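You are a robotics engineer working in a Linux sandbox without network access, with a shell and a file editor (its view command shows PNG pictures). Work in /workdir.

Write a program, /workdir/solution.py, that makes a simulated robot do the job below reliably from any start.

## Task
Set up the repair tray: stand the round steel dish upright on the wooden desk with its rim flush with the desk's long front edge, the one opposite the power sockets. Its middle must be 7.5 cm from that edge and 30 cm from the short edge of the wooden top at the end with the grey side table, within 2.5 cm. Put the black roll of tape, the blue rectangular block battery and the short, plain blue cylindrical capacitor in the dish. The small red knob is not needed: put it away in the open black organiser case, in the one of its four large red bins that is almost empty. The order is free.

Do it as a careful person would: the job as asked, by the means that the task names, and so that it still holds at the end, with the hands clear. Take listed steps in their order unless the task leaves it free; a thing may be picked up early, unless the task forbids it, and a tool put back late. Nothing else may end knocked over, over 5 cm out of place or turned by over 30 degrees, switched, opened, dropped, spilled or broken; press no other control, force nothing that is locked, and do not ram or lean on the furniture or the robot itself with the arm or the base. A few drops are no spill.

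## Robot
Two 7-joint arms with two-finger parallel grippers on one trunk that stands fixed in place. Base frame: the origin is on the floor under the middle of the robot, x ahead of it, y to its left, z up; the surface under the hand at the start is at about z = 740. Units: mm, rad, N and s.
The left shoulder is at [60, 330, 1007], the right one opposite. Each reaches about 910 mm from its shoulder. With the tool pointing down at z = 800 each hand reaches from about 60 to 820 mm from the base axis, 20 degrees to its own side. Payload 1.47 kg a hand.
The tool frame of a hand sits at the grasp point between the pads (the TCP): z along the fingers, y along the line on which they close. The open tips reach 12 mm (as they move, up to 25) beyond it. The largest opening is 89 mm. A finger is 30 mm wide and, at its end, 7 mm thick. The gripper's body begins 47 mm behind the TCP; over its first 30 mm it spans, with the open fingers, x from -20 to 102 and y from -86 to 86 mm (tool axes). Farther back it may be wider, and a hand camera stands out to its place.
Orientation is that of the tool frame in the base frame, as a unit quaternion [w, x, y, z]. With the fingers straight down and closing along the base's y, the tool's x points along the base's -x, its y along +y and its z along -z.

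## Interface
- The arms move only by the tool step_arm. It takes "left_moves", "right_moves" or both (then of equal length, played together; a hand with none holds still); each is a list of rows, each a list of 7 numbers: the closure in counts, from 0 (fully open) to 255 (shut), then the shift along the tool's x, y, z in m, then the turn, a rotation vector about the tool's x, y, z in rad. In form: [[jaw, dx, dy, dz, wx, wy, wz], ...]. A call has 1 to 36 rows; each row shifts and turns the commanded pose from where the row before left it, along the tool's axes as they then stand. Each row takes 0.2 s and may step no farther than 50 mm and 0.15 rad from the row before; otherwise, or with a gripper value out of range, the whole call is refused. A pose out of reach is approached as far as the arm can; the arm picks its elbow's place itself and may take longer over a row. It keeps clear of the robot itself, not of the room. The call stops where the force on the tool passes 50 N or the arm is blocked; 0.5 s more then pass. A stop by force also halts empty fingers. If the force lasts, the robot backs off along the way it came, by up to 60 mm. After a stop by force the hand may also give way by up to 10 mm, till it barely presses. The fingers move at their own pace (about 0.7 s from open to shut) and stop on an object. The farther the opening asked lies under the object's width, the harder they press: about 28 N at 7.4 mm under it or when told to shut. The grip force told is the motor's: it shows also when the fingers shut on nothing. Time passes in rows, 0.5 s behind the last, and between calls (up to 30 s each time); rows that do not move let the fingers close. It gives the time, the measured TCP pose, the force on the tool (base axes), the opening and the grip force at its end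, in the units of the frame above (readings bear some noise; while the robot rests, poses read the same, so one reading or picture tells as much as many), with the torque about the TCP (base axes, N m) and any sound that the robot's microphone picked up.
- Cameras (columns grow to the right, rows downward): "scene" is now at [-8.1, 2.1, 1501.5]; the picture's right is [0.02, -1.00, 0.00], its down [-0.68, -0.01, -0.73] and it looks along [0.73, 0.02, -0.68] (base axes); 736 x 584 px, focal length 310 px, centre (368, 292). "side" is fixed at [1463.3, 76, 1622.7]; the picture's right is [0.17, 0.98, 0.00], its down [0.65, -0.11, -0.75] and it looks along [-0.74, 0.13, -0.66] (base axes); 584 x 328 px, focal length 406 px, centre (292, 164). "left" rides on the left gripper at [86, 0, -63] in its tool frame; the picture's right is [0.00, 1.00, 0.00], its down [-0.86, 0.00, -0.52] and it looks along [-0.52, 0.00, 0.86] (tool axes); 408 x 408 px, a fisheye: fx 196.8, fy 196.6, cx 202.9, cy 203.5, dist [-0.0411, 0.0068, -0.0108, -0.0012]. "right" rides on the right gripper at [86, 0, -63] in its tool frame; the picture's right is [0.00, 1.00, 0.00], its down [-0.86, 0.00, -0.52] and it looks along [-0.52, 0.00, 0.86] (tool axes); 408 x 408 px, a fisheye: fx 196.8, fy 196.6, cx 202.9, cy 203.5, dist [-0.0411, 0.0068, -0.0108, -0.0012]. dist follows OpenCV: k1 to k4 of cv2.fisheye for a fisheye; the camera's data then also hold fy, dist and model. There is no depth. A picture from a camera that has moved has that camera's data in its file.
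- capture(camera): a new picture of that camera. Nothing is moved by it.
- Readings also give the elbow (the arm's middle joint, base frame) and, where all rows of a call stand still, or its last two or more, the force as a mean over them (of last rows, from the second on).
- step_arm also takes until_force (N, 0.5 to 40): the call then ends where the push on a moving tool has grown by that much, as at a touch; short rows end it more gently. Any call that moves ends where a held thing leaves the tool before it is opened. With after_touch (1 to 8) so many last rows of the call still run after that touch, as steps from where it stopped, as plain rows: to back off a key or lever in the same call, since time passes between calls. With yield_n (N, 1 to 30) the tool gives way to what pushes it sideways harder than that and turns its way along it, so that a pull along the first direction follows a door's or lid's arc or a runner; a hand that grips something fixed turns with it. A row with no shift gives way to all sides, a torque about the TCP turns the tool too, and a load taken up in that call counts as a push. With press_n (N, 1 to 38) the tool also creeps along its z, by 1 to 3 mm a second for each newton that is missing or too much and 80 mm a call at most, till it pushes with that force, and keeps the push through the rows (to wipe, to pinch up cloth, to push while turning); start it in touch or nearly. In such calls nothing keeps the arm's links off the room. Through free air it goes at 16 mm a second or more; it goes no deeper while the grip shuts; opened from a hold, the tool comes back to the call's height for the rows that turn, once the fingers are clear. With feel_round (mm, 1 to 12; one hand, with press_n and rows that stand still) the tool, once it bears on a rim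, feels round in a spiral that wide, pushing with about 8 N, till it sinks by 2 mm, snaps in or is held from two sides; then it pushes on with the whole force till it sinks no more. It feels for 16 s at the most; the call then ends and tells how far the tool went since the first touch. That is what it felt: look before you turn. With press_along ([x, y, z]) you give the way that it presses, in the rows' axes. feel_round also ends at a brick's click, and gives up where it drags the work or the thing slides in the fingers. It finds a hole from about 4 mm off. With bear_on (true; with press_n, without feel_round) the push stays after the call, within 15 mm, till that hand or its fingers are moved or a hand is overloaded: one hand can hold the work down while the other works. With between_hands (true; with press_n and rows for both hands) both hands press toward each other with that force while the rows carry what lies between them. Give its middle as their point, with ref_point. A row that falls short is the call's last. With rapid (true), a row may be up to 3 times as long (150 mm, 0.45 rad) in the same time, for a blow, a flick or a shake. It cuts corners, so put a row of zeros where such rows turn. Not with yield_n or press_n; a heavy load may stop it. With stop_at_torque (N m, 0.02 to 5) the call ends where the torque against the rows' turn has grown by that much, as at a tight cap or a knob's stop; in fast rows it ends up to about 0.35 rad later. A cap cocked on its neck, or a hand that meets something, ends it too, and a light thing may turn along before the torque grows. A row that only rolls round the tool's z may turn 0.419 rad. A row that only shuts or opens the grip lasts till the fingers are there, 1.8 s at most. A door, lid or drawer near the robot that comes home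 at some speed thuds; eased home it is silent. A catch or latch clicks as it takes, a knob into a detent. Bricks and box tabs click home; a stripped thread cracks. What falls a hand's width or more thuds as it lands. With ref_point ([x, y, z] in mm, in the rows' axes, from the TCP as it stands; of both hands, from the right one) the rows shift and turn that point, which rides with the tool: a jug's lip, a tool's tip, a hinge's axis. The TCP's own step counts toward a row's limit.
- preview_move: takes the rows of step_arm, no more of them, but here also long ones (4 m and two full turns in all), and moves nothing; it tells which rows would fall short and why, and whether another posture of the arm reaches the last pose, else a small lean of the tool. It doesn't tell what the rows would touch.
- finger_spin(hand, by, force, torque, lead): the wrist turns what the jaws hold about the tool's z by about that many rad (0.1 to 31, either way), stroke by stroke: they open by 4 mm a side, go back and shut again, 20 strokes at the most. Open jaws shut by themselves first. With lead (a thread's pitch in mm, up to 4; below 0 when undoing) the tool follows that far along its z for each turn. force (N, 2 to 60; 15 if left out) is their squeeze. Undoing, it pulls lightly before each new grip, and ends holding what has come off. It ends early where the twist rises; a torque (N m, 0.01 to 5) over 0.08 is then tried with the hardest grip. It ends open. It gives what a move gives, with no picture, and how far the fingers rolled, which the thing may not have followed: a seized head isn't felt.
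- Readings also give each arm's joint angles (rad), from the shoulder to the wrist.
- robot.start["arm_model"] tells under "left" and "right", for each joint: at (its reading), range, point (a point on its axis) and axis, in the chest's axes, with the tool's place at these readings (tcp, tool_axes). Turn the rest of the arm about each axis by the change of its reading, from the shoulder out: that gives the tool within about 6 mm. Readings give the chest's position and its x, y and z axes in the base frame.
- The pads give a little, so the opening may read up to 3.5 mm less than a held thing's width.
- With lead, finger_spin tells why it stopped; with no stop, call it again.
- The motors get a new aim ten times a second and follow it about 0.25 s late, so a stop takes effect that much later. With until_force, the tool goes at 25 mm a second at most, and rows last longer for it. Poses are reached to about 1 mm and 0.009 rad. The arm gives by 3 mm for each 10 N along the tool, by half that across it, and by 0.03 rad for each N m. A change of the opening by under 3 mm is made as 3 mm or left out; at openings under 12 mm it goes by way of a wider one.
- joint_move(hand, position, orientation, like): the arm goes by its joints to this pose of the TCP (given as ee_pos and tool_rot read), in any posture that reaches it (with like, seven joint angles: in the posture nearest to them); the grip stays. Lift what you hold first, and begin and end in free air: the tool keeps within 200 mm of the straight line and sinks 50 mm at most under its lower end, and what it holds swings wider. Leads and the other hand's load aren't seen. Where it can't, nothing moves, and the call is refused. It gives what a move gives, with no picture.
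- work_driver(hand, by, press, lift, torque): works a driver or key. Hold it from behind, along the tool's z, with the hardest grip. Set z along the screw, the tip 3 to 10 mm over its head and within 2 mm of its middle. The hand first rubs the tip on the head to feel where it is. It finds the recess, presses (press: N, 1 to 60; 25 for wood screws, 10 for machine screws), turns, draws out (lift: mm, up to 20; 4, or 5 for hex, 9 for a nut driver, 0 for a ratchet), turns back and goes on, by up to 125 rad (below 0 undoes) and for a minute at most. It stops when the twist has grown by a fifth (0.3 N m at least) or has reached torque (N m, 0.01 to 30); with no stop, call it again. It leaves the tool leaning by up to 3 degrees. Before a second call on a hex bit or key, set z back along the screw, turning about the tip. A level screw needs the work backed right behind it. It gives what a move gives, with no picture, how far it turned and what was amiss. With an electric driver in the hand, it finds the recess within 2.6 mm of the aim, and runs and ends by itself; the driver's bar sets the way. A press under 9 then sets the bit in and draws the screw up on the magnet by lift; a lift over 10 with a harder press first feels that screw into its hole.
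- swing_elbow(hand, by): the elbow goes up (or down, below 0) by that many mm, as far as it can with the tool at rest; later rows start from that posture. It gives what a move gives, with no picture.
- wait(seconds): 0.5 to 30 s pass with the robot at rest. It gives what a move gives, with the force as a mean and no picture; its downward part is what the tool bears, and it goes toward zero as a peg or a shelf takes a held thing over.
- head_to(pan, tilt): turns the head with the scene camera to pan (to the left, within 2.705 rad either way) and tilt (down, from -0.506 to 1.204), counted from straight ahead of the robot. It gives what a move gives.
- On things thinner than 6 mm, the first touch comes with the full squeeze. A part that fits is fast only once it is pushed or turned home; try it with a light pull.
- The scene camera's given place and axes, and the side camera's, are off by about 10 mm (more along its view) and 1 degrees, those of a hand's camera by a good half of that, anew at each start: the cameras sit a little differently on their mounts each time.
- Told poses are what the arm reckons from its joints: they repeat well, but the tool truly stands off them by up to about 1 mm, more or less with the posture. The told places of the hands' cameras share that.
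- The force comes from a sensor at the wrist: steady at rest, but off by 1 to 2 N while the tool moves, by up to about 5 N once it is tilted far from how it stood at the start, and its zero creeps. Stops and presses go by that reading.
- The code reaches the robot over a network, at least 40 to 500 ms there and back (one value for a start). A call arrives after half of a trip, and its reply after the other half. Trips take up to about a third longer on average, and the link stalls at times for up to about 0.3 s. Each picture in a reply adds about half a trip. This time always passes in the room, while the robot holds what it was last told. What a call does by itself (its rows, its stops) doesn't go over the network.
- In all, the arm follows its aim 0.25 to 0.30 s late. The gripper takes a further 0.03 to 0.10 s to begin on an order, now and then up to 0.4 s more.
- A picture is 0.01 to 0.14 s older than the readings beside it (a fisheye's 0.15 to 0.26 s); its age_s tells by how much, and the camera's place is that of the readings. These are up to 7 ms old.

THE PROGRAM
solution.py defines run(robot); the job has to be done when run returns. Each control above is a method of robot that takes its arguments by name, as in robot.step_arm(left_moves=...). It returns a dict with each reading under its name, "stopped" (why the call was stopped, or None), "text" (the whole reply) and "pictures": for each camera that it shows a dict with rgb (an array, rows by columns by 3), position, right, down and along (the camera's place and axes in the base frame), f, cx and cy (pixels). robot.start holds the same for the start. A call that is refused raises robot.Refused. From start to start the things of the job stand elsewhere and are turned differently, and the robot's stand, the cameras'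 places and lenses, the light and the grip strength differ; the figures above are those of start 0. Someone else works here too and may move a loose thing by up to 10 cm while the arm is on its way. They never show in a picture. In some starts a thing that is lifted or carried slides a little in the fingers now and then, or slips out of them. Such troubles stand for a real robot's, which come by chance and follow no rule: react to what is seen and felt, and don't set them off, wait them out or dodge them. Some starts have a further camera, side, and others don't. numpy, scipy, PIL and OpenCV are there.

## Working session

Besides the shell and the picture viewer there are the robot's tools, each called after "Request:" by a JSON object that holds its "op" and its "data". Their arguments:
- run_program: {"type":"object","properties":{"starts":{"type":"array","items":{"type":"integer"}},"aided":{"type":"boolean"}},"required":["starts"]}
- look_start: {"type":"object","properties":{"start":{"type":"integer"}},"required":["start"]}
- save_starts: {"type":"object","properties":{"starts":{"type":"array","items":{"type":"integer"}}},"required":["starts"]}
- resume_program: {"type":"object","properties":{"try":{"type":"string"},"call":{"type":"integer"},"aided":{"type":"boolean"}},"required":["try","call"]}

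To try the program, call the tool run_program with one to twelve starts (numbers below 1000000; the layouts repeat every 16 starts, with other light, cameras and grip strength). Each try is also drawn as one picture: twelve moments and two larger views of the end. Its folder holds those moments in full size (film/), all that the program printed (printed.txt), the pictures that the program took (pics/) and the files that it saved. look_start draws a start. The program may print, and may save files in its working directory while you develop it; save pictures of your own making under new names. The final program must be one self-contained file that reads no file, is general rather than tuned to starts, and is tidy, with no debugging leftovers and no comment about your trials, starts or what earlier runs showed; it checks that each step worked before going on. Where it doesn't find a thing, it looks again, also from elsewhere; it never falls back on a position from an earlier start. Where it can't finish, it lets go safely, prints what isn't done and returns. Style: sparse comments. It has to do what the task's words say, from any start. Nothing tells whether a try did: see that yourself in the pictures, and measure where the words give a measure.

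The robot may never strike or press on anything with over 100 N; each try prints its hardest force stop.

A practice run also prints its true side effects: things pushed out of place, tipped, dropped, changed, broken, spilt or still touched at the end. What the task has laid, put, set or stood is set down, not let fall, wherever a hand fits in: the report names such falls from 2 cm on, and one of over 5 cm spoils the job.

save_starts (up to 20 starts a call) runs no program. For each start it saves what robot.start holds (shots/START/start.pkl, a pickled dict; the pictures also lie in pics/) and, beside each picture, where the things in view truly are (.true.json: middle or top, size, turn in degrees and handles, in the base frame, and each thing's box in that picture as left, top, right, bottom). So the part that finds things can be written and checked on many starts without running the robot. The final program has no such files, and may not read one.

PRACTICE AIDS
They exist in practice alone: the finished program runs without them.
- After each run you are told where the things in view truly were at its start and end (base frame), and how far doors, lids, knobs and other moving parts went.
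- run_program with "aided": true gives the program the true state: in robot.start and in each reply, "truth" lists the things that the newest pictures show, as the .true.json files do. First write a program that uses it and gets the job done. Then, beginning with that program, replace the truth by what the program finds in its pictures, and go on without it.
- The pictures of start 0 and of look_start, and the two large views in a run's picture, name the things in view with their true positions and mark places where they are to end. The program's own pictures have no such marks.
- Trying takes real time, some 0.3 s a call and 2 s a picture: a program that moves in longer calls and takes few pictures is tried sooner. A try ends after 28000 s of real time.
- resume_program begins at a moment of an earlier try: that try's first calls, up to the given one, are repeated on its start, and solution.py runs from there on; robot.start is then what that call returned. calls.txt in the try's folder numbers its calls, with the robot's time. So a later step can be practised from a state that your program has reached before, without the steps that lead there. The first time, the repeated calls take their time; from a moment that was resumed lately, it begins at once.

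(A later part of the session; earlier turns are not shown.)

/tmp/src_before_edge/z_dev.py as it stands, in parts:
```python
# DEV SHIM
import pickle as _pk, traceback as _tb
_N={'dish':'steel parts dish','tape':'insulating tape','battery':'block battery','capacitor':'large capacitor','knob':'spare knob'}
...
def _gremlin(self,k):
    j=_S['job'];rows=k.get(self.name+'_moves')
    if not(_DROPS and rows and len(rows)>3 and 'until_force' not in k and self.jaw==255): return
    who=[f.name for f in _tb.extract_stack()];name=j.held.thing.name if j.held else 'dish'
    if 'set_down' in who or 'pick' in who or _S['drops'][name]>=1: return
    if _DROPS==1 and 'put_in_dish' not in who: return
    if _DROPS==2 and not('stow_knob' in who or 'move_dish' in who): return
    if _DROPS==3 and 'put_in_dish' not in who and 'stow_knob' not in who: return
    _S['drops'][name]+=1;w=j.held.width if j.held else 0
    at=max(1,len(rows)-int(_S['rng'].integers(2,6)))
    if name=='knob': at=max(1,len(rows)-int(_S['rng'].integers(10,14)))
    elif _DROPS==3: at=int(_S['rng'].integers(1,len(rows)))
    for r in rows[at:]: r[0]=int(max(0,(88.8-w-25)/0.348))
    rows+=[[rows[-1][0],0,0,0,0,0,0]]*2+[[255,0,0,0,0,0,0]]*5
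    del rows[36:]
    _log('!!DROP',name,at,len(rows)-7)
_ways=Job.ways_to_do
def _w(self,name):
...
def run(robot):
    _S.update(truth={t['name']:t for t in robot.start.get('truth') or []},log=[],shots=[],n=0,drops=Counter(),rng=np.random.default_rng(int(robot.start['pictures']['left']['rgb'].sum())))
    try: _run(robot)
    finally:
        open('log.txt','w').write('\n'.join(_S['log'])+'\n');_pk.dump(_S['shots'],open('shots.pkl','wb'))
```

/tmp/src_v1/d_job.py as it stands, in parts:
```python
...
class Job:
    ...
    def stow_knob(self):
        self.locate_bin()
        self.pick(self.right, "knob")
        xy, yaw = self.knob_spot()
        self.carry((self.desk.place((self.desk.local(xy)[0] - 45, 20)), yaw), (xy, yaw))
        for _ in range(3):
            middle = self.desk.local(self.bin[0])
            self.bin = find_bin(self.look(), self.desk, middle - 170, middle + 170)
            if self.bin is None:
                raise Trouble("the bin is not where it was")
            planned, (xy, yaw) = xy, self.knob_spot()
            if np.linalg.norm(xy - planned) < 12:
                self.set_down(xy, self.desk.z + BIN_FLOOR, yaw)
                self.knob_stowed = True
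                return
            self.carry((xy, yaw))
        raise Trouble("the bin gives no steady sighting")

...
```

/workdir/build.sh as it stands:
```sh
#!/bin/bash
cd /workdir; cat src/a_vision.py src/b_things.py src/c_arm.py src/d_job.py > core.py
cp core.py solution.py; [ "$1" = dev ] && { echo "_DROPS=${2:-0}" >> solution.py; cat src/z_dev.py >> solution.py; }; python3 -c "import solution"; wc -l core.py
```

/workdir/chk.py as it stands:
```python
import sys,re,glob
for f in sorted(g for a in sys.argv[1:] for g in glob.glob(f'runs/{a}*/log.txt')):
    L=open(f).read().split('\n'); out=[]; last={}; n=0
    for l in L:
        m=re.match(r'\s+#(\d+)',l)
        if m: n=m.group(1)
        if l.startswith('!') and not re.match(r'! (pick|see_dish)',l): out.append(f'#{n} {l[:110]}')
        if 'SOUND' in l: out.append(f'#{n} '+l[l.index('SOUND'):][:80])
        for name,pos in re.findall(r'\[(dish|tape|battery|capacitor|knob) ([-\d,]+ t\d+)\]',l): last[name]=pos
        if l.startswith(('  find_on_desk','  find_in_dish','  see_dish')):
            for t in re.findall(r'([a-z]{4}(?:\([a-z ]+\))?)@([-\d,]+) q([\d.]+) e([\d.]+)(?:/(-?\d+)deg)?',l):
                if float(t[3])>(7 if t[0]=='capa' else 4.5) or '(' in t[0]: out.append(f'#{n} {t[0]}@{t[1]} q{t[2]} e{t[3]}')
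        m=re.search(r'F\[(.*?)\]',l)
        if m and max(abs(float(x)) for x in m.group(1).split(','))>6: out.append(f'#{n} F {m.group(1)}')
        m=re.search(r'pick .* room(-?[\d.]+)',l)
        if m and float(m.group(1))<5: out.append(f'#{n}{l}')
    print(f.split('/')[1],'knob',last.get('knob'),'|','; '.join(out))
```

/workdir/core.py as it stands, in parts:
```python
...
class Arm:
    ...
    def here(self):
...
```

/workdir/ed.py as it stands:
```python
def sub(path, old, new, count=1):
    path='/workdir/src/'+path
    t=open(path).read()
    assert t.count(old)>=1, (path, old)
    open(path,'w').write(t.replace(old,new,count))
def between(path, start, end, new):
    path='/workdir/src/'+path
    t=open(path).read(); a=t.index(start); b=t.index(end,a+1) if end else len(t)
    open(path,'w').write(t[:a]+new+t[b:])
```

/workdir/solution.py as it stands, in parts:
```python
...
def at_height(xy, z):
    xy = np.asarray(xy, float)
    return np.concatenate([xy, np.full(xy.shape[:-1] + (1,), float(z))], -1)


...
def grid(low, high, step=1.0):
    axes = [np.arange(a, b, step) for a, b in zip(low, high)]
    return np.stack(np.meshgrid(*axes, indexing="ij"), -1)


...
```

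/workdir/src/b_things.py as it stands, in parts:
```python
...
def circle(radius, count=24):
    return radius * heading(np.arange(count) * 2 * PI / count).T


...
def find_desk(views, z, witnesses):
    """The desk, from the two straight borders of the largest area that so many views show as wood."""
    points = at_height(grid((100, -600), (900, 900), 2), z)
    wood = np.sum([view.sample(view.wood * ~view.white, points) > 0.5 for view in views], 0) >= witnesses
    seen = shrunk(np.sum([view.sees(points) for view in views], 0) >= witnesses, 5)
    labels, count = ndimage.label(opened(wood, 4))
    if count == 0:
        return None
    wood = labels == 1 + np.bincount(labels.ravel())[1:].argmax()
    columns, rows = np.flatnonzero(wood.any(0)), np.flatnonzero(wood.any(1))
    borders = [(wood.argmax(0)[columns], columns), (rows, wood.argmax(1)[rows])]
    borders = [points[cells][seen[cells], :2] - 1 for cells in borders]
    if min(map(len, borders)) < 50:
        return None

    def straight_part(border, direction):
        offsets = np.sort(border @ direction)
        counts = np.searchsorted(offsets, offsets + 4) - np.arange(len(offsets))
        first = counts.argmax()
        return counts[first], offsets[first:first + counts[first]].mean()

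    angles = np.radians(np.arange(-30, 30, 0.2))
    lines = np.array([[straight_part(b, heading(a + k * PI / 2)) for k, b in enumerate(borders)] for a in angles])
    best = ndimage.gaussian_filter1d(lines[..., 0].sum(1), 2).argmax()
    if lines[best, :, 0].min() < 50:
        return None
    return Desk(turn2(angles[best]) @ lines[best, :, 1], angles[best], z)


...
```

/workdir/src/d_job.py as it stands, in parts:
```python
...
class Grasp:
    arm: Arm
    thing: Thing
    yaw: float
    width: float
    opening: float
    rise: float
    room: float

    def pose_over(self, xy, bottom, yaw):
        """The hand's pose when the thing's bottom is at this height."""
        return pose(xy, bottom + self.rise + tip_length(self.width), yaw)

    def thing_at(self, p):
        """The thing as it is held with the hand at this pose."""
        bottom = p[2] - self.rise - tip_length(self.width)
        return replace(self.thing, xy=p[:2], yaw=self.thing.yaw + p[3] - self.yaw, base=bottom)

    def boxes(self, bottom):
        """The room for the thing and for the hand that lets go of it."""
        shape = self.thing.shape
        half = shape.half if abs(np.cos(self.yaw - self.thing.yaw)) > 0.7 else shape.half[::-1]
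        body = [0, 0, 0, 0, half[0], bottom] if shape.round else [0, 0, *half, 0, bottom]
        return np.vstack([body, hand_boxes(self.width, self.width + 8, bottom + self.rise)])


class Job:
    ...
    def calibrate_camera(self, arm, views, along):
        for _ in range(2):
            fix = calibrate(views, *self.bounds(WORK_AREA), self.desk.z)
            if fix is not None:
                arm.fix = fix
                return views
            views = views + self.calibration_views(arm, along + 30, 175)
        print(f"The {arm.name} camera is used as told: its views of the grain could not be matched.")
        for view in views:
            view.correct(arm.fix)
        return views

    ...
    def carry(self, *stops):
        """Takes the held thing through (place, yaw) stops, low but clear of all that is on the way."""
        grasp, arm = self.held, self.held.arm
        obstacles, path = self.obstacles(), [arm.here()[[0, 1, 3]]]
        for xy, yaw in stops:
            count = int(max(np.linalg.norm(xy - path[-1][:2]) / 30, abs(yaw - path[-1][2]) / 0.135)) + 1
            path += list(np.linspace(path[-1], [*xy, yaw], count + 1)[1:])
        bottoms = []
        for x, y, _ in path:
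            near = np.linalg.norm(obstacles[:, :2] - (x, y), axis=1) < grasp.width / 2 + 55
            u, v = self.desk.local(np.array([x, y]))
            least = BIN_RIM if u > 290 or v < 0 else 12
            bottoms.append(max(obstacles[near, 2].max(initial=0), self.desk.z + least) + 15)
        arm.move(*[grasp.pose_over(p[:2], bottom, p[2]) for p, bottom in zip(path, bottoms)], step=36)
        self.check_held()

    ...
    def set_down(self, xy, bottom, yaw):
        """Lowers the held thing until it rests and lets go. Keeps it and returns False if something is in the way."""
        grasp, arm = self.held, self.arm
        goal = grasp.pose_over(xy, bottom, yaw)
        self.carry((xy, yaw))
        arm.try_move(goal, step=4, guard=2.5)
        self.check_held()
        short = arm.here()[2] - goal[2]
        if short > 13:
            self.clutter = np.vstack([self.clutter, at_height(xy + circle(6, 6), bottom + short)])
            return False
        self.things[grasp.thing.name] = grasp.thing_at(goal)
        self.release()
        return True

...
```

Request:
{"op": "run_program", "data": {"starts": [42,36], "aided": true}}

```text
start 42: the program ran to its end; ended at 344 s after 190 calls; force stops 0; side effects: none; picture: runs/021_start42/film.png
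truly, at the start (base frame, mm): steel parts dish middle [460.0, 250.0, 761.0], turned -90.0 degrees; electronics desk top [550.0, 520.0, 740.0], turned -90.0 degrees; insulating tape middle [451.0, 99.0, 749.0], turned -121.0 degrees; parts dish top [460.0, 250.0, 754.0], turned -90.0 degrees; block battery middle [339.0, -22.0, 764.0], turned -72.0 degrees; large capacitor middle [529.0, -34.0, 748.0], turned -145.0 degrees; spare knob middle [391.0, -28.0, 748.0], turned 67.0 degrees; front corner bin top [690.0, -361.0, 744.0], turned -90.0 degrees; red probe middle [578.0, 235.0, 745.0], turned -90.0 degrees; black probe middle [620.0, 235.0, 745.0], turned -90.0 degrees; green rechargeable cell middle [596.0, 350.0, 748.0], turned -90.0 degrees; orange rechargeable cell middle [611.0, 350.0, 748.0], turned -90.0 degrees; blue rechargeable cell middle [626.0, 350.0, 748.0], turned -90.0 degrees; cell tray middle [620.0, 350.0, 744.0], turned -90.0 degrees; purple rechargeable cell middle [641.0, 350.0, 748.0], turned -90.0 degrees; black test lead middle [652.0, 122.0, 746.0]
truly, at the end (base frame, mm): steel parts dish middle [376.0, 154.0, 761.0], turned -90.0 degrees; electronics desk top [550.0, 520.0, 740.0], turned -90.0 degrees; insulating tape middle [392.0, 139.0, 763.0], turned 125.0 degrees; parts dish top [376.0, 154.0, 754.0], turned -90.0 degrees; block battery middle [374.0, 191.0, 767.0], turned 98.0 degrees; large capacitor middle [340.0, 166.0, 762.0], turned 151.0 degrees; spare knob middle [681.0, -359.0, 753.0], turned 17.0 degrees; front corner bin top [690.0, -361.0, 744.0], turned -90.0 degrees; soldering iron middle [606.0, 586.0, 780.0], turned -90.0 degrees; iron stand middle [605.0, 572.0, 763.0], turned -90.0 degrees; green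 rechargeable cell middle [596.0, 350.0, 748.0], turned -90.0 degrees; orange rechargeable cell middle [611.0, 350.0, 748.0], turned -90.0 degrees; tin of brass wool middle [690.0, 565.0, 755.0], turned -90.0 degrees; blue rechargeable cell middle [626.0, 350.0, 748.0], turned -90.0 degrees; cell tray middle [620.0, 350.0, 744.0], turned -90.0 degrees; blinker kit board middle [670.0, 415.0, 746.0], turned -90.0 degrees
truly, parts that move: meter dial turns from 0 (shut) to 270 (open) degrees: 0 at the start, 0 to 0 on the way, 0 at the end; switch plunger slides from 0 (shut) to 2 (open) mm: -0 at the start, -0 to -0 on the way, -0 at the end
Trouble: the knob slipped out
Trouble: the tape slipped out
Trouble: the capacitor slipped out
Trouble: the battery slipped out
Done; the dish is 4 mm from its place.

start 36: the program ran to its end; ended at 344 s after 192 calls; force stops 0; side effects: none; picture: runs/021_start36/film.png
truly, at the start (base frame, mm): steel parts dish middle [460.0, 250.0, 761.0], turned -90.0 degrees; electronics desk top [550.0, 520.0, 740.0], turned -90.0 degrees; insulating tape middle [356.0, 49.0, 749.0], turned 178.0 degrees; parts dish top [460.0, 250.0, 754.0], turned -90.0 degrees; block battery middle [593.0, -79.0, 764.0], turned 36.0 degrees; large capacitor middle [473.0, 23.0, 748.0], turned 107.0 degrees; spare knob middle [418.0, -107.0, 748.0], turned -55.0 degrees; front corner bin top [690.0, -361.0, 744.0], turned -90.0 degrees; push switch bin middle [670.0, -227.0, 765.0], turned -90.0 degrees; front case latch middle [717.0, -193.0, 765.0], turned to 178.0 degrees (shut 0.0, open 178.0); brass potentiometer bin middle [710.0, -227.0, 765.0], turned -90.0 degrees; red test lead middle [590.0, 56.0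, 746.0]; red probe middle [578.0, 235.0, 745.0], turned -90.0 degrees; display bin middle [710.0, -281.0, 765.0], turned -90.0 degrees; new carbon filter middle [715.0, -82.0, 745.0], turned -90.0 degrees; black probe middle [620.0, 235.0, 745.0], turned -90.0 degrees
truly, at the end (base frame, mm): steel parts dish middle [376.0, 152.0, 761.0], turned -90.0 degrees; electronics desk top [550.0, 520.0, 740.0], turned -90.0 degrees; insulating tape middle [392.0, 138.0, 763.0], turned -176.0 degrees; parts dish top [376.0, 152.0, 754.0], turned -90.0 degrees; block battery middle [338.0, 141.0, 778.0], turned -4.0 degrees; large capacitor middle [345.0, 174.0, 762.0], turned 137.0 degrees; front corner bin top [690.0, -361.0, 744.0], turned -90.0 degrees; soldering iron middle [606.0, 586.0, 780.0], turned -90.0 degrees; iron stand middle [605.0, 572.0, 763.0], turned -90.0 degrees; green rechargeable cell middle [596.0, 350.0, 748.0], turned -90.0 degrees; orange rechargeable cell middle [611.0, 350.0, 748.0], turned -90.0 degrees; tin of brass wool middle [690.0, 565.0, 755.0], turned -90.0 degrees; blue rechargeable cell middle [626.0, 350.0, 748.0], turned -90.0 degrees; cell tray middle [620.0, 350.0, 744.0], turned -90.0 degrees; blinker kit board middle [670.0, 415.0, 746.0], turned -90.0 degrees; purple rechargeable cell middle [641.0, 350.0, 748.0], turned -90.0 degrees
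truly, parts that move: front case latch turns from 0 (shut) to 178 (open) degrees: 178 at the start, 178 to 178 on the way, 178 at the end; meter dial turns from 0 (shut) to 270 (open) degrees: 0 at the start, 0 to 0 on the way, 0 at the end; switch plunger slides from 0 (shut) to 2 (open) mm: -0 at the start, -0 to -0 on the way, -0 at the end
Trouble: the knob slipped out
Trouble: the tape slipped out
Trouble: the capacitor slipped out
Trouble: the battery slipped out
Done; the dish is 2 mm from its place.
```

```bash
cd /workdir && ./build.sh dev 0; sed -n 74,80p runs/020_start42/calls.txt | cut -c1-150; sed -i "s/rng=np.random.default_rng(int(robot.start\['pictures'\]\['left'\]\['rgb'\].sum()))/rng=np.random.default_rng()/" src/z_dev.py; ./build.sh dev 0
```

```text
1374 core.py
74 152.0 s step_arm
75 153.3 s step_arm
76 157.9 s step_arm
77 159.4 s step_arm
78 160.5 s step_arm
79 162.8 s step_arm
80 163.9 s wait
1374 core.py
```

Request:
{"op": "resume_program", "data": {"try": "020_start42", "call": 79, "aided": true}}

```text
start 42: the program crashed; ended at 163 s after 0 calls; force stops 0; side effects: none; picture: runs/022_start42/film.png
truly, at the start (base frame, mm): steel parts dish middle [460.0, 250.0, 761.0], turned -90.0 degrees; electronics desk top [550.0, 520.0, 740.0], turned -90.0 degrees; insulating tape middle [451.0, 99.0, 749.0], turned -121.0 degrees; parts dish top [460.0, 250.0, 754.0], turned -90.0 degrees; block battery middle [339.0, -22.0, 764.0], turned -72.0 degrees; large capacitor middle [529.0, -34.0, 748.0], turned -145.0 degrees; spare knob middle [391.0, -28.0, 748.0], turned 67.0 degrees; front corner bin top [690.0, -361.0, 744.0], turned -90.0 degrees; red probe middle [578.0, 235.0, 745.0], turned -90.0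 degrees; black probe middle [620.0, 235.0, 745.0], turned -90.0 degrees; green rechargeable cell middle [596.0, 350.0, 748.0], turned -90.0 degrees; orange rechargeable cell middle [611.0, 350.0, 748.0], turned -90.0 degrees; blue rechargeable cell middle [626.0, 350.0, 748.0], turned -90.0 degrees; cell tray middle [620.0, 350.0, 744.0], turned -90.0 degrees; purple rechargeable cell middle [641.0, 350.0, 748.0], turned -90.0 degrees; black test lead middle [652.0, 122.0, 746.0]
truly, at the end (base frame, mm): steel parts dish middle [460.0, 250.0, 761.0], turned -90.0 degrees; electronics desk top [550.0, 520.0, 740.0], turned -90.0 degrees; insulating tape middle [517.0, 133.0, 771.0], turned 167.0 degrees; parts dish top [460.0, 250.0, 754.0], turned -90.0 degrees; block battery middle [339.0, -22.0, 764.0], turned -72.0 degrees; large capacitor middle [529.0, -34.0, 748.0], turned -145.0 degrees; spare knob middle [679.0, -360.0, 753.0], turned 26.0 degrees; front corner bin top [690.0, -361.0, 744.0], turned -90.0 degrees; red test lead middle [590.0, 56.0, 746.0]; black test lead plug middle [660.0, 70.0, 779.0], turned -90.0 degrees; black test lead middle [652.0, 122.0, 746.0]; meter dial middle [710.0, 55.0, 778.0], turned to 0.0 degrees (shut 0.0, open 270.0); red probe middle [578.0, 235.0, 745.0], turned -90.0 degrees; multimeter middle [720.0, 55.0, 758.0], turned -90.0 degrees; black probe middle [620.0, 235.0, 745.0], turned -90.0 degrees; new carbon filter middle [715.0, -82.0, 745.0], turned -90.0 degrees
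truly, parts that move: meter dial turns from 0 (shut) to 270 (open) degrees: 0 at the start, 0 to 0 on the way, 0 at the end; front case latch turns from 0 (shut) to 178 (open) degrees: 178 at the start, 178 to 178 on the way, 178 at the end
Traceback (most recent call last):
  File "solution.py", line 1456, in run
    try: _run(robot)
         ~~~~^^^^^^^
  File "solution.py", line 1368, in run
    attempt(job.work)
    ~~~~~~~^^^^^^^^^^
  File "solution.py", line 1361, in attempt
    action(*arguments)
    ~~~~~~^^^^^^^^^^^^
  File "solution.py", line 1342, in work
    self.get_bearings()
    ~~~~~~~~~~~~~~~~~^^
  File "solution.py", line 829, in get_bearings
    self.desk = find_desk(views, 740.0, 2) or self.search_desk()
                ~~~~~~~~~^^^^^^^^^^^^^^^^^
  File "solution.py", line 1436, in g
    try: r=f(*a,**k)
           ~^^^^^^^^
  File "solution.py", line 339, in find_desk
    seen = shrunk(np.sum([view.sees(points) for view in views], 0) >= witnesses, 5)
  File "solution.py", line 55, in shrunk
    return cv2.erode(mask.astype(np.uint8), disc(radius)) > 0
           ~~~~~~~~~^^^^^^^^^^^^^^^^^^^^^^^^^^^^^^^^^^^^^
cv2.error: OpenCV(4.12.0) :-1: error: (-5:Bad argument) in function 'erode'
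> Overload resolution failed:
>  - src is not a numpy array, neither a scalar
>  - Expected Ptr<cv::UMat> for argument 'src'
```

```bash
cd /workdir && python3 - <<'E'
from ed import *
B='b_things.py'
sub(B,'''    points = at_height(grid((100, -600), (900, 900), 2), z)
''','''    if len(views) < witnesses:
        return None
    points = at_height(grid((100, -600), (900, 900), 2), z)
''')
E
./build.sh dev 0; echo "
_gb=Job.get_bearings
def _g(self):
    self.knob_stowed=True;_gb(self)
Job.get_bearings=_g" >> solution.py
```

```text
1376 core.py
```

Request:
{"op": "resume_program", "data": {"try": "020_start42", "call": 79, "aided": true}}

```text
start 42: the program ran to its end; ended at 487 s after 210 calls; force stops 0; side effects: none; picture: runs/023_start42/film.png
truly, at the start (base frame, mm): steel parts dish middle [460.0, 250.0, 761.0], turned -90.0 degrees; electronics desk top [550.0, 520.0, 740.0], turned -90.0 degrees; insulating tape middle [451.0, 99.0, 749.0], turned -121.0 degrees; parts dish top [460.0, 250.0, 754.0], turned -90.0 degrees; block battery middle [339.0, -22.0, 764.0], turned -72.0 degrees; large capacitor middle [529.0, -34.0, 748.0], turned -145.0 degrees; spare knob middle [391.0, -28.0, 748.0], turned 67.0 degrees; front corner bin top [690.0, -361.0, 744.0], turned -90.0 degrees; red probe middle [578.0, 235.0, 745.0], turned -90.0 degrees; black probe middle [620.0, 235.0, 745.0], turned -90.0 degrees; green rechargeable cell middle [596.0, 350.0, 748.0], turned -90.0 degrees; orange rechargeable cell middle [611.0, 350.0, 748.0], turned -90.0 degrees; blue rechargeable cell middle [626.0, 350.0, 748.0], turned -90.0 degrees; cell tray middle [620.0, 350.0, 744.0], turned -90.0 degrees; purple rechargeable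 cell middle [641.0, 350.0, 748.0], turned -90.0 degrees; black test lead middle [652.0, 122.0, 746.0]
truly, at the end (base frame, mm): steel parts dish middle [376.0, 154.0, 761.0], turned -92.0 degrees; electronics desk top [550.0, 520.0, 740.0], turned -90.0 degrees; insulating tape middle [355.0, 165.0, 763.0], turned -155.0 degrees; parts dish top [376.0, 154.0, 754.0], turned -92.0 degrees; block battery middle [429.0, 138.0, 778.0], turned 72.0 degrees; large capacitor middle [389.0, 144.0, 762.0], turned 163.0 degrees; spare knob middle [679.0, -360.0, 753.0], turned 26.0 degrees; front corner bin top [690.0, -361.0, 744.0], turned -90.0 degrees; soldering iron middle [606.0, 586.0, 780.0], turned -90.0 degrees; iron stand middle [605.0, 572.0, 763.0], turned -90.0 degrees; green rechargeable cell middle [596.0, 350.0, 748.0], turned -90.0 degrees; orange rechargeable cell middle [611.0, 350.0, 748.0], turned -90.0 degrees; tin of brass wool middle [690.0, 565.0, 755.0], turned -90.0 degrees; blue rechargeable cell middle [626.0, 350.0, 748.0], turned -90.0 degrees; cell tray middle [620.0, 350.0, 744.0], turned -90.0 degrees; blinker kit board middle [670.0, 415.0, 746.0], turned -90.0 degrees
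truly, parts that move: meter dial turns from 0 (shut) to 270 (open) degrees: 0 at the start, 0 to 0 on the way, 0 at the end; switch plunger slides from 0 (shut) to 2 (open) mm: -0 at the start, -0 to -0 on the way, -0 at the end
Trouble: the tape stood on its edge and had to be laid flat
Trouble: no free place for the battery was found in the dish
Trouble: left arm: stopped in row 5 (left hand): the held thing left the tool; the commanded pose is now the measured one
Done; the dish is 3 mm from its place.
```

```bash
cd /workdir && grep -n "" runs/023_start42/log.txt | awk -F: '$1>120' | grep -v " pic$" | cut -c1-210 | sed -n 1,150p
```

```text
121:  #111 340.2s l 524,-28,768 y-0.96 o43.9 F[0.5, -0.2, 0.8] 
122:  #112 341.9s l 524,-28,767 y-0.96 o16.0 F[0.4, -0.7, 0.6] 
123:  #113 343.0s l 524,-28,795 y-0.96 o16.0 F[0.3, -0.9, 0.7]  [capacitor 529,-34,776 t1]
124:  pick left capacitor w16 o44 room14.1
125:  plan_in_dish ('37,-8', np.float64(-1.79))
126:  #114 345.9s l 413,146,824 y-1.79 o16.0 F[0.4, -0.1, 0.7]  [capacitor 412,139,805 t1]
128:  see_dish ('1,-1', 'dish@377,153,740 q0.85 e0.3')
129:  #117 348.4s l 414,146,826 y-1.80 o16.0 F[0.6, -0.4, 0.8] 
130:  #118 351.3s l 414,145,781 y-1.79 o16.0 F[0.2, -0.5, 0.6]  [capacitor 413,138,762 t1]
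131:  #119 352.8s l 414,146,781 y-1.79 o24.5 F[-0.9, -0.4, 0.9] 
132:  #120 354.3s l 414,146,856 y-1.79 o24.8 F[0.3, -0.6, 1.0] 
133:> survey []
134:  #121 357.6s l 464,20,967 y0.00 o88.7 F[0.3, -0.4, 0.9] 
136:  find_on_desk dish@376,153,740 q0.92 e0.6 | batt@336,-20,740 q0.88 e3.3/-6deg
137:  #124 361.7s l 310,153,877 y-0.00 o88.7 F[-0.1, 0.1, 0.9] 
139:  find_in_dish tape@357,164,754 q0.88 e1.9
140:  find_in_dish capa@413,145,754 q0.99 e1.8/-0deg
141:> put_in_dish ['battery']
142:  #127 366.0s l 337,-20,825 y-1.37 o88.7 F[0.3, -0.2, 0.7] 
144:  find_on_desk batt@338,-22,740 q0.97 e1.4/1deg
145:  #130 369.1s l 338,-21,825 y-1.24 o46.1 F[0.2, -0.1, 0.6] 
146:  #131 371.4s l 338,-21,787 y-1.25 o46.1 F[-0.1, -0.3, 0.6] 
147:  #132 373.1s l 338,-22,787 y-1.25 o17.6 F[0.1, -0.4, 0.7] 
148:  #133 374.4s l 384,-22,813 y-1.25 o17.6 F[0.3, -0.4, -0.2]  [battery 385,-22,775 t6]
149:  pick left battery w17.5 o45.5 room50.0
150:  plan_in_dish ('-2,-38', np.float64(-1.12))
151:  #134 376.8s l 373,117,844 y-1.13 o17.6 F[0.3, -0.2, 0.2]  [battery 374,116,805 t7]
153:  see_dish ('0,0', 'dish@376,154,740 q0.97 e1.5')
154:  #137 379.5s l 374,115,843 y-1.11 o17.6 F[0.5, -0.1, 0.2]  [battery 375,114,804 t6]
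155:  #138 381.9s l 373,116,818 y-1.13 o17.6 F[0.4, -0.3, 1.6] stopped in row 9 (left hand): the force on the tool changed by as much as was asked; the c [battery 374,115,779 t6]
156:  plan_in_dish ('26,28', np.float64(0.38))
157:  #139 385.4s l 402,181,844 y0.38 o17.6 F[0.5, -0.5, 0.2]  [battery 403,181,805 t7]
159:  see_dish ('0,-0', 'dish@376,153,740 q0.90 e1.2')
160:  #142 387.9s l 402,181,843 y0.38 o17.6 F[0.2, -0.6, 0.2] 
161:  #143 390.2s l 402,181,818 y0.38 o17.6 F[0.6, -0.2, 0.7] stopped in row 9 (left hand): the force on the tool changed by as much as was asked; the c [battery 403,181,780 t6]
162:  plan_in_dish ('-23,-30', np.float64(-0.09))
163:  #144 392.0s l 352,123,844 y-0.10 o17.6 F[0.2, -0.3, 0.6]  [battery 353,123,805 t6]
165:  see_dish ('-1,0', 'dish@375,154,740 q0.96 e1.8')
166:  #147 394.5s l 352,123,843 y-0.09 o17.6 F[0.2, -0.1, 0.2] 
167:  #148 396.7s l 352,123,821 y-0.09 o17.6 F[0.3, -0.4, 0.5] stopped in row 8 (left hand): the force on the tool changed by as much as was asked; the c [battery 354,123,779 t5]
168:  plan_in_dish ('16,-20', np.float64(1.3))
169:  #149 399.9s l 391,134,843 y1.30 o17.6 F[0.3, -0.3, 0.0]  [battery 391,134,802 t5]
171:  see_dish ('-0,-0', 'dish@375,153,740 q0.94 e1.8')
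172:  #152 402.5s l 390,134,843 y1.30 o17.6 F[0.5, -0.3, 0.3] 
173:  #153 404.7s l 391,134,821 y1.30 o17.6 F[0.1, -0.2, 1.5] stopped in row 8 (left hand): the force on the tool changed by as much as was asked; the c [battery 392,134,779 t5]
174:  plan_in_dish ('21,0', np.float64(1.35))
175:  #154 405.8s l 396,154,843 y1.35 o17.6 F[1.0, -0.4, 0.1]  [battery 397,154,801 t5]
177:  see_dish ('0,0', 'dish@375,153,740 q0.96 e1.8')
178:  #157 408.3s l 396,154,843 y1.35 o17.6 F[0.5, -0.4, 0.3] 
179:  #158 410.5s l 396,153,821 y1.35 o17.6 F[0.4, -0.2, 1.4] stopped in row 8 (left hand): the force on the tool changed by as much as was asked; the c [battery 397,154,779 t5]
180:! put_in_dish no free place for the battery was found in the dish
181:> let_go []
182:  #159 412.2s l 500,113,844 y1.35 o0.0 F[0.5, -0.1, 0.9] stopped in row 5 (left hand): the held thing left the tool; the commanded pose is now the  [dish 397,144,761 t0] [tape 375,156,763 t180] [battery 450
183:  #160 413.7s l 500,112,844 y1.35 o16.0 F[0.3, -0.3, 0.5] 
184:  #161 414.6s l 500,112,855 y1.35 o16.0 F[0.4, -0.6, 0.2] 
185:> survey []
186:  #162 417.3s l 463,21,968 y-0.00 o88.7 F[0.5, -0.1, 0.8] 
188:  find_on_desk dish@396,145,740 q0.89 e0.9
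189:  #165 421.1s l 331,145,878 y0.00 o88.7 F[0.0, 0.0, 0.6] 
191:  find_in_dish tape@373,157,754 q0.88 e2.2
192:  find_in_dish None
193:  #168 423.7s l 344,186,857 y0.00 o88.7 F[0.3, -0.2, 0.4] 
195:  find_in_dish capa(standing)@409,143,754 q0.90 e2.1
196:  #171 428.1s l 382,-89,887 y-0.00 o88.7 F[0.3, 0.0, 0.5] 
198:  find_on_desk dish@395,144,740 q0.87 e2.2
199:  #174 432.8s l 384,181,888 y0.00 o88.7 F[0.2, -0.2, 0.5] 
201:  find_on_desk dish@394,145,740 q0.92 e3.1
202:  #177 437.8s l 612,-29,887 y0.00 o88.7 F[0.0, -0.3, 0.7] 
204:  find_on_desk 
205:  #180 443.3s l 385,412,888 y0.00 o88.7 F[0.3, -0.6, 1.0] 
207:  find_on_desk 
208:  #183 447.9s l 612,251,906 y-0.01 o88.7 F[0.2, -0.1, 0.7] 
210:  find_on_desk 
211:  #186 453.5s l 329,144,878 y0.00 o88.7 F[0.3, 0.0, 0.8] 
213:  find_in_dish batt@448,131,754 q0.69 e2.3/2deg
214:> move_dish []
215:  #189 457.8s l 457,208,835 y-0.79 o29.5 F[0.8, -0.2, 0.5] 
217:  see_dish ('0,-1', 'dish@395,145,740 q0.94 e1.9')
218:  #192 460.1s l 455,204,822 y-0.78 o29.5 F[0.5, 0.2, 0.4] 
219:  #193 462.7s l 446,196,782 y-0.79 o29.5 F[0.4, -0.3, 0.8] 
220:  #194 464.4s l 446,195,783 y-0.78 o5.2 F[0.4, -1.8, 2.9] 
221:  #195 465.5s l 446,196,795 y-0.79 o4.9 F[0.3, -0.3, -3.1]  [dish 397,147,767 t6] [tape 375,159,768 t174] [battery 448,130,787 t37] [capacitor 409,138,768 t33]
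222:  #196 466.6s l 426,202,798 y-0.79 o4.9 F[0.3, 0.1, -3.3]  [dish 376,152,772 t4] [tape 355,164,774 t176] [battery 428,135,791 t37] [capacitor 389,143,773 t32]
223:  #197 468.5s l 426,204,785 y-0.78 o4.9 F[2.0, 1.8, 1.0]  [dish 377,154,762 t1] [tape 355,165,764 t179] [battery 429,137,779 t40] [capacitor 389,144,763 t30]
224:  #198 471.1s l 426,204,785 y-0.78 o25.9 F[0.6, -0.5, 0.7] 
225:  #199 472.6s l 439,217,850 y-0.79 o25.9 F[0.4, -0.3, 0.8] 
226:  #200 473.5s l 440,219,853 y-0.78 o25.9 F[0.6, -0.3, 0.4] 
227:> survey []
228:  #201 476.0s l 464,22,967 y0.01 o88.7 F[0.1, -0.1, 0.7] 
230:  find_on_desk dish@376,154,740 q0.91 e0.0
231:  #204 479.8s l 310,154,878 y-0.00 o88.7 F[-0.1, -0.1, 1.2] 
233:  find_in_dish tape@353,166,754 q0.87 e2.3
234:  find_in_dish None
235:  find_in_dish batt@428,138,754 q0.68 e1.2/1deg
236:  #207 482.8s l 324,195,858 y0.00 o88.7 F[0.2, -0.6, 0.9] 
238:  find_in_dish capa@388,150,754 q0.79 e2.6/-1deg
239:  #210 487.4s l 351,550,1001 y0.05 o88.7 F[0.4, 0.0, 1.1] 
```

```bash
cd /workdir && python3 - <<'E'
from ed import *
D='d_job.py'
sub(D,'''    room: float

    def pose_over''','''    room: float
    early_touch: float = 0.0

    @property
    def slack(self):
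        """How far the thing can slide down before it drops out."""
        return self.thing.shape.height - self.rise

    def pose_over''')
sub(D,'''self.desk.z + least) + 15)''','''self.desk.z + least) + grasp.slack + 3)''')
sub(D,'''        """Lowers the held thing until it rests and lets go. Keeps it and returns False if something is in the way."""
''','''        """Lowers the held thing until it rests and lets go. Keeps it and returns False if something is in the way.

        A touch that comes as early as at the place before means that the thing has slid down in the fingers."""
''')
sub(D,'''        short = arm.here()[2] - goal[2]
        if short > 13:
            self.clutter = np.vstack([self.clutter, at_height(xy + circle(6, 6), bottom + short)])
            return False
''','''        early = arm.here()[2] - goal[2]
        if early > 13 and not (early < grasp.slack and abs(early - grasp.early_touch) < 6):
            grasp.early_touch = early
            self.clutter = np.vstack([self.clutter, at_height(xy + circle(6, 6), bottom + early)])
            return False
''')
sub(D,'''        for _ in range(2):
            xy = self.free_spot''','''        for _ in range(3):
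            xy = self.free_spot''')
Z='z_dev.py'
sub(Z,'''_ways=Job.ways_to_do''','''_mv=Arm.move
def _m(self,*goals,**k):
    if _DROPS==4 and k.get('guard')==4 and _tb.extract_stack()[-2].name=='pick':
        name=sys._getframe(1).f_locals['name']
        goals=[goals[0]+[0,0,{'battery':18,'tape':9,'capacitor':3,'knob':5}[name],0,0,0]]
    return _mv(self,*goals,**k)
Arm.move=_m
_ways=Job.ways_to_do''')
sub(Z,'import pickle as _pk,','import sys, pickle as _pk,')
sub(Z,"if not(_DROPS and rows","if not(0<_DROPS<4 and rows")
E
./build.sh dev 4; grep -n "pose_over(" src/d_job.py | cut -c1-150
```

```text
1385 core.py
31:    def pose_over(self, xy, bottom, yaw):
264:                    hover = grasp.pose_over(thing.xy, self.desk.z + 60, yaw)
297:        arm.move(grasp.pose_over(thing.xy, thing.base, grasp.yaw), step=5, guard=4)
336:        arm.move(*[grasp.pose_over(p[:2], bottom, p[2]) for p, bottom in zip(path, bottoms)], step=36)
354:        goal = grasp.pose_over(xy, bottom, yaw)
392:                if (best is None or merit > best[0]) and arm.spare_reach(grasp.pose_over(xy, floor + 55, yaw)) > 0:
429:        reach = np.min([[arm.spare_reach(grasp.pose_over(xy, self.desk.z + 60, arm.bearing(xy))) for xy in spots]
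586:                    arrives = arm.spare_reach(grasp.pose_over(xy, self.desk.z + 70, arm.bearing(xy))) > 30
601:            arm.try_move(self.held.pose_over(arm.here()[:2], self.desk.z, arm.here()[3]), step=4, guard=3)
```

Request:
{"op": "run_program", "data": {"starts": [45,47,56], "aided": true}}

```text
start 45: the program ran to its end; ended at 267 s after 139 calls; force stops 0; side effects: none; picture: runs/024_start45/film.png
truly, at the start (base frame, mm): steel parts dish middle [410.0, 250.0, 761.0], turned -90.0 degrees; electronics desk top [500.0, 520.0, 740.0], turned -90.0 degrees; insulating tape middle [359.0, 64.0, 749.0], turned 25.0 degrees; parts dish top [410.0, 250.0, 754.0], turned -90.0 degrees; block battery middle [357.0, -131.0, 764.0], turned -107.0 degrees; large capacitor middle [479.0, 87.0, 748.0], turned -60.0 degrees; spare knob middle [294.0, -14.0, 748.0], turned -73.0 degrees; front corner bin top [640.0, -361.0, 744.0], turned -90.0 degrees; push switch bin middle [620.0, -227.0, 765.0], turned -90.0 degrees; red probe middle [528.0, 235.0, 745.0], turned -90.0 degrees; front case latch middle [667.0, -193.0, 765.0], turned to 178.0 degrees (shut 0.0, open 178.0); green rechargeable cell middle [546.0, 350.0, 748.0], turned -90.0 degrees; brass potentiometer bin middle [660.0, -227.0, 765.0], turned -90.0 degrees; black probe middle [570.0, 235.0, 745.0], turned -90.0 degrees; orange rechargeable cell middle [561.0, 350.0, 748.0], turned -90.0 degrees; red test lead middle [540.0, 56.0, 746.0]
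truly, at the end (base frame, mm): steel parts dish middle [323.0, 152.0, 761.0], turned -91.0 degrees; electronics desk top [500.0, 520.0, 740.0], turned -90.0 degrees; insulating tape middle [340.0, 136.0, 763.0], turned 22.0 degrees; parts dish top [323.0, 152.0, 754.0], turned -91.0 degrees; block battery middle [344.0, 187.0, 778.0], turned 77.0 degrees; large capacitor middle [313.0, 190.0, 762.0], turned -61.0 degrees; spare knob middle [632.0, -360.0, 753.0], turned -119.0 degrees; front corner bin top [640.0, -361.0, 744.0], turned -90.0 degrees; soldering iron middle [556.0, 586.0, 780.0], turned -90.0 degrees; iron stand middle [555.0, 572.0, 763.0], turned -90.0 degrees; green rechargeable cell middle [546.0, 350.0, 748.0], turned -90.0 degrees; tin of brass wool middle [640.0, 565.0, 755.0], turned -90.0 degrees; orange rechargeable cell middle [561.0, 350.0, 748.0], turned -90.0 degrees; blue rechargeable cell middle [576.0, 350.0, 748.0], turned -90.0 degrees; blinker kit board middle [620.0, 415.0, 746.0], turned -90.0 degrees; cell tray middle [570.0, 350.0, 744.0], turned -90.0 degrees
truly, parts that move: front case latch turns from 0 (shut) to 178 (open) degrees: 178 at the start, 178 to 178 on the way, 178 at the end; meter dial turns from 0 (shut) to 270 (open) degrees: 0 at the start, 0 to 0 on the way, 0 at the end; switch plunger slides from 0 (shut) to 2 (open) mm: -0 at the start, -0 to -0 on the way, -0 at the end
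Done; the dish is 2 mm from its place.

start 47: the program ran to its end; ended at 294 s after 166 calls; force stops 0; side effects: none; picture: runs/024_start47/film.png
truly, at the start (base frame, mm): steel parts dish middle [460.0, 300.0, 761.0], turned -90.0 degrees; electronics desk top [550.0, 570.0, 740.0], turned -90.0 degrees; insulating tape middle [465.0, 97.0, 749.0], turned 101.0 degrees; parts dish top [460.0, 300.0, 754.0], turned -90.0 degrees; block battery middle [623.0, -7.0, 764.0], turned 172.0 degrees; large capacitor middle [458.0, 6.0, 748.0], turned 146.0 degrees; spare knob middle [385.0, -25.0, 748.0], turned 148.0 degrees; front corner bin top [690.0, -311.0, 744.0], turned -90.0 degrees; soldering iron middle [606.0, 636.0, 780.0], turned -90.0 degrees; iron stand middle [605.0, 622.0, 763.0], turned -90.0 degrees
truly, at the end (base frame, mm): steel parts dish middle [375.0, 201.0, 761.0], turned -89.0 degrees; electronics desk top [550.0, 570.0, 740.0], turned -90.0 degrees; insulating tape middle [357.0, 210.0, 763.0], turned 98.0 degrees; parts dish top [375.0, 201.0, 754.0], turned -89.0 degrees; block battery middle [404.0, 221.0, 778.0], turned -167.0 degrees; large capacitor middle [407.0, 179.0, 762.0], turned 158.0 degrees; soldering iron middle [606.0, 636.0, 780.0], turned -90.0 degrees; iron stand middle [605.0, 622.0, 763.0], turned -90.0 degrees; green rechargeable cell middle [596.0, 400.0, 748.0], turned -90.0 degrees; orange rechargeable cell middle [611.0, 400.0, 748.0], turned -90.0 degrees; blue rechargeable cell middle [626.0, 400.0, 748.0], turned -90.0 degrees; cell tray middle [620.0, 400.0, 744.0], turned -90.0 degrees; purple rechargeable cell middle [641.0, 400.0, 748.0], turned -90.0 degrees; blinker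 kit board middle [670.0, 465.0, 746.0], turned -90.0 degrees; tin of brass wool middle [690.0, 615.0, 755.0], turned -90.0 degrees; reel of solder middle [707.0, 550.0, 755.0], turned 150.0 degrees
truly, parts that move: meter dial turns from 0 (shut) to 270 (open) degrees: 0 at the start, 0 to 0 on the way, 0 at the end; front case latch turns from 0 (shut) to 178 (open) degrees: 178 at the start, 178 to 178 on the way, 178 at the end; switch plunger slides from 0 (shut) to 2 (open) mm: -0 at the start, -0 to -0 on the way, -0 at the end
Trouble: left arm: stopped in row 10 (left hand): the held thing left the tool; the commanded pose is now the measured one
Trouble: left arm: stopped in row 2 (left hand): the held thing left the tool; the commanded pose is now the measured one
Done; the dish is 0 mm from its place.

start 56: the program ran to its end; ended at 250 s after 132 calls; force stops 0; side effects: none; picture: runs/024_start56/film.png
truly, at the start (base frame, mm): steel parts dish middle [510.0, 250.0, 761.0], turned -90.0 degrees; electronics desk top [600.0, 520.0, 740.0], turned -90.0 degrees; insulating tape middle [400.0, -13.0, 749.0], turned -32.0 degrees; parts dish top [510.0, 250.0, 754.0], turned -90.0 degrees; block battery middle [562.0, 18.0, 764.0], turned -77.0 degrees; large capacitor middle [576.0, 142.0, 748.0], turned 178.0 degrees; spare knob middle [475.0, 46.0, 748.0], turned -123.0 degrees; front corner bin top [740.0, -361.0, 744.0], turned -90.0 degrees; red probe middle [628.0, 235.0, 745.0], turned -90.0 degrees; black probe middle [670.0, 235.0, 745.0], turned -90.0 degrees; green rechargeable cell middle [646.0, 350.0, 748.0], turned -90.0 degrees; red test lead middle [640.0, 56.0, 746.0]; orange rechargeable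 cell middle [661.0, 350.0, 748.0], turned -90.0 degrees
truly, at the end (base frame, mm): steel parts dish middle [426.0, 151.0, 761.0], turned -90.0 degrees; electronics desk top [600.0, 520.0, 740.0], turned -90.0 degrees; insulating tape middle [444.0, 136.0, 763.0], turned -28.0 degrees; parts dish top [426.0, 151.0, 754.0], turned -90.0 degrees; block battery middle [415.0, 177.0, 778.0], turned -68.0 degrees; large capacitor middle [386.0, 149.0, 762.0], turned 167.0 degrees; front corner bin top [740.0, -361.0, 744.0], turned -90.0 degrees; soldering iron middle [656.0, 586.0, 780.0], turned -90.0 degrees; iron stand middle [655.0, 572.0, 763.0], turned -90.0 degrees; green rechargeable cell middle [646.0, 350.0, 748.0], turned -90.0 degrees; orange rechargeable cell middle [661.0, 350.0, 748.0], turned -90.0 degrees
truly, parts that move: meter dial turns from 0 (shut) to 270 (open) degrees: 0 at the start, 0 to 0 on the way, 0 at the end; switch plunger slides from 0 (shut) to 2 (open) mm: -0 at the start, -0 to -0 on the way, -0 at the end
Done; the dish is 2 mm from its place.
```

```bash
cd /workdir && python3 chk.py 024; grep -n -B6 -A3 "left the tool" runs/024_start47/log.txt | grep -v " pic$" | cut -c1-260; grep -h -A1 "pick left battery" runs/024*/log.txt | head; grep -h "battery" runs/024_start45/log.txt | cut -c1-200 | tail
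```

```text
024_start45 knob 632,-360,753 t1 | 
024_start47 knob 682,-310,753 t1 | #117 ! put_in_dish left arm: stopped in row 10 (left hand): the held thing left the tool; the commanded pose is now; #132 ! put_in_dish left arm: stopped in row 2 (left hand): the held thing left the tool; the commanded pose is now 
024_start56 knob 730,-361,753 t0 | 
126-  #113 211.9s l 625,-8,824 y-0.14 o45.9 F[0.1, -0.4, -0.1] 
127-  #114 213.7s l 624,-8,804 y-0.13 o45.9 F[0.0, -0.2, 0.2] 
128-  #115 215.5s l 624,-9,804 y-0.13 o17.7 F[-0.1, -0.4, 0.1] 
129-  #116 216.9s l 624,-8,865 y-0.13 o17.7 F[0.3, -0.3, -0.5]  [battery 624,-8,825 t2]
130-  pick left battery w17.5 o45.5 room16.6
131-  plan_in_dish ('-2,-38', np.float64(-1.28))
132:  #117 219.8s l 470,97,852 y-0.83 o0.0 F[0.0, -0.6, -0.5] stopped in row 10 (left hand): the held thing left the tool; the commanded pose is now the [battery 499,77,764 t0]
133:! put_in_dish left arm: stopped in row 10 (left hand): the held thing left the tool; the commanded pose is now the measured one
134-> let_go []
135-  #118 221.4s l 470,97,852 y-0.83 o16.0 F[0.1, -0.3, 0.0] 
136-  #119 222.3s l 469,97,856 y-0.83 o16.0 F[0.1, -0.4, 0.1] 
--
146-  #126 232.3s l 497,77,826 y-0.73 o88.7 F[0.0, -0.4, 0.0] 
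148-  find_on_desk batt@499,76,740 q0.95 e1.1/-1deg
149-  #129 235.6s l 499,76,825 y-0.71 o45.2 F[-0.1, -0.4, 0.0] 
150-  #130 237.4s l 499,76,805 y-0.71 o45.2 F[0.2, -0.3, 0.0] 
151-  #131 239.1s l 500,76,805 y-0.71 o17.7 F[-0.1, -0.6, 0.1] 
152:  #132 240.5s l 500,76,828 y-0.71 o0.0 F[0.1, -0.3, -0.1] stopped in row 2 (left hand): the held thing left the tool; the commanded pose is now the 
153:! pick left arm: stopped in row 2 (left hand): the held thing left the tool; the commanded pose is now the measured one
154:! put_in_dish left arm: stopped in row 2 (left hand): the held thing left the tool; the commanded pose is now the measured one
155-> let_go []
156-  #133 242.1s l 500,76,828 y-0.71 o16.0 F[0.0, -0.3, -0.1] 
157-  #134 243.4s l 500,75,856 y-0.71 o16.0 F[-0.1, -0.2, -0.1] 
  pick left battery w17.5 o45.5 room50.0
  plan_in_dish ('-36,-11', np.float64(-0.17))
--
  pick left battery w17.5 o45.5 room16.6
  plan_in_dish ('-2,-38', np.float64(-1.28))
--
  pick left battery w17.5 o45.5 room34.0
  plan_in_dish ('-2,-38', np.float64(-1.28))
--
  pick left battery w17.5 o45.5 room17.3
> put_in_dish ['battery']
  #120 230.5s l 355,-64,829 y-1.93 o17.6 F[0.3, -0.1, -0.5]  [battery 355,-64,789 t0]
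  pick left battery w17.5 o45.5 room50.0
  #121 234.6s l 288,140,858 y-0.17 o17.6 F[0.1, -0.4, -0.5]  [battery 287,141,818 t0]
  #125 240.8s l 286,140,818 y-0.17 o17.6 F[0.0, 0.4, 0.9] stopped in row 12 (left hand): the force on the tool changed by as much as was asked; the  [battery 285,141,778 t0]
  #126 244.6s l 344,184,858 y1.36 o17.6 F[-0.1, -0.2, -0.1]  [battery 343,184,818 t0]
  #129 247.7s l 344,186,858 y1.36 o17.6 F[0.3, 0.1, -0.7]  [battery 343,186,818 t0]
  #130 251.0s l 344,187,819 y1.35 o17.6 F[0.5, 0.1, 0.8] stopped in row 12 (left hand): the force on the tool changed by as much as was asked; the  [battery 344,187,778 t1]
```

```bash
cd /workdir && ./build.sh && awk 'length>120' solution.py; grep -c "_DROPS\|pickle" solution.py
```

```text
1385 core.py
0
```

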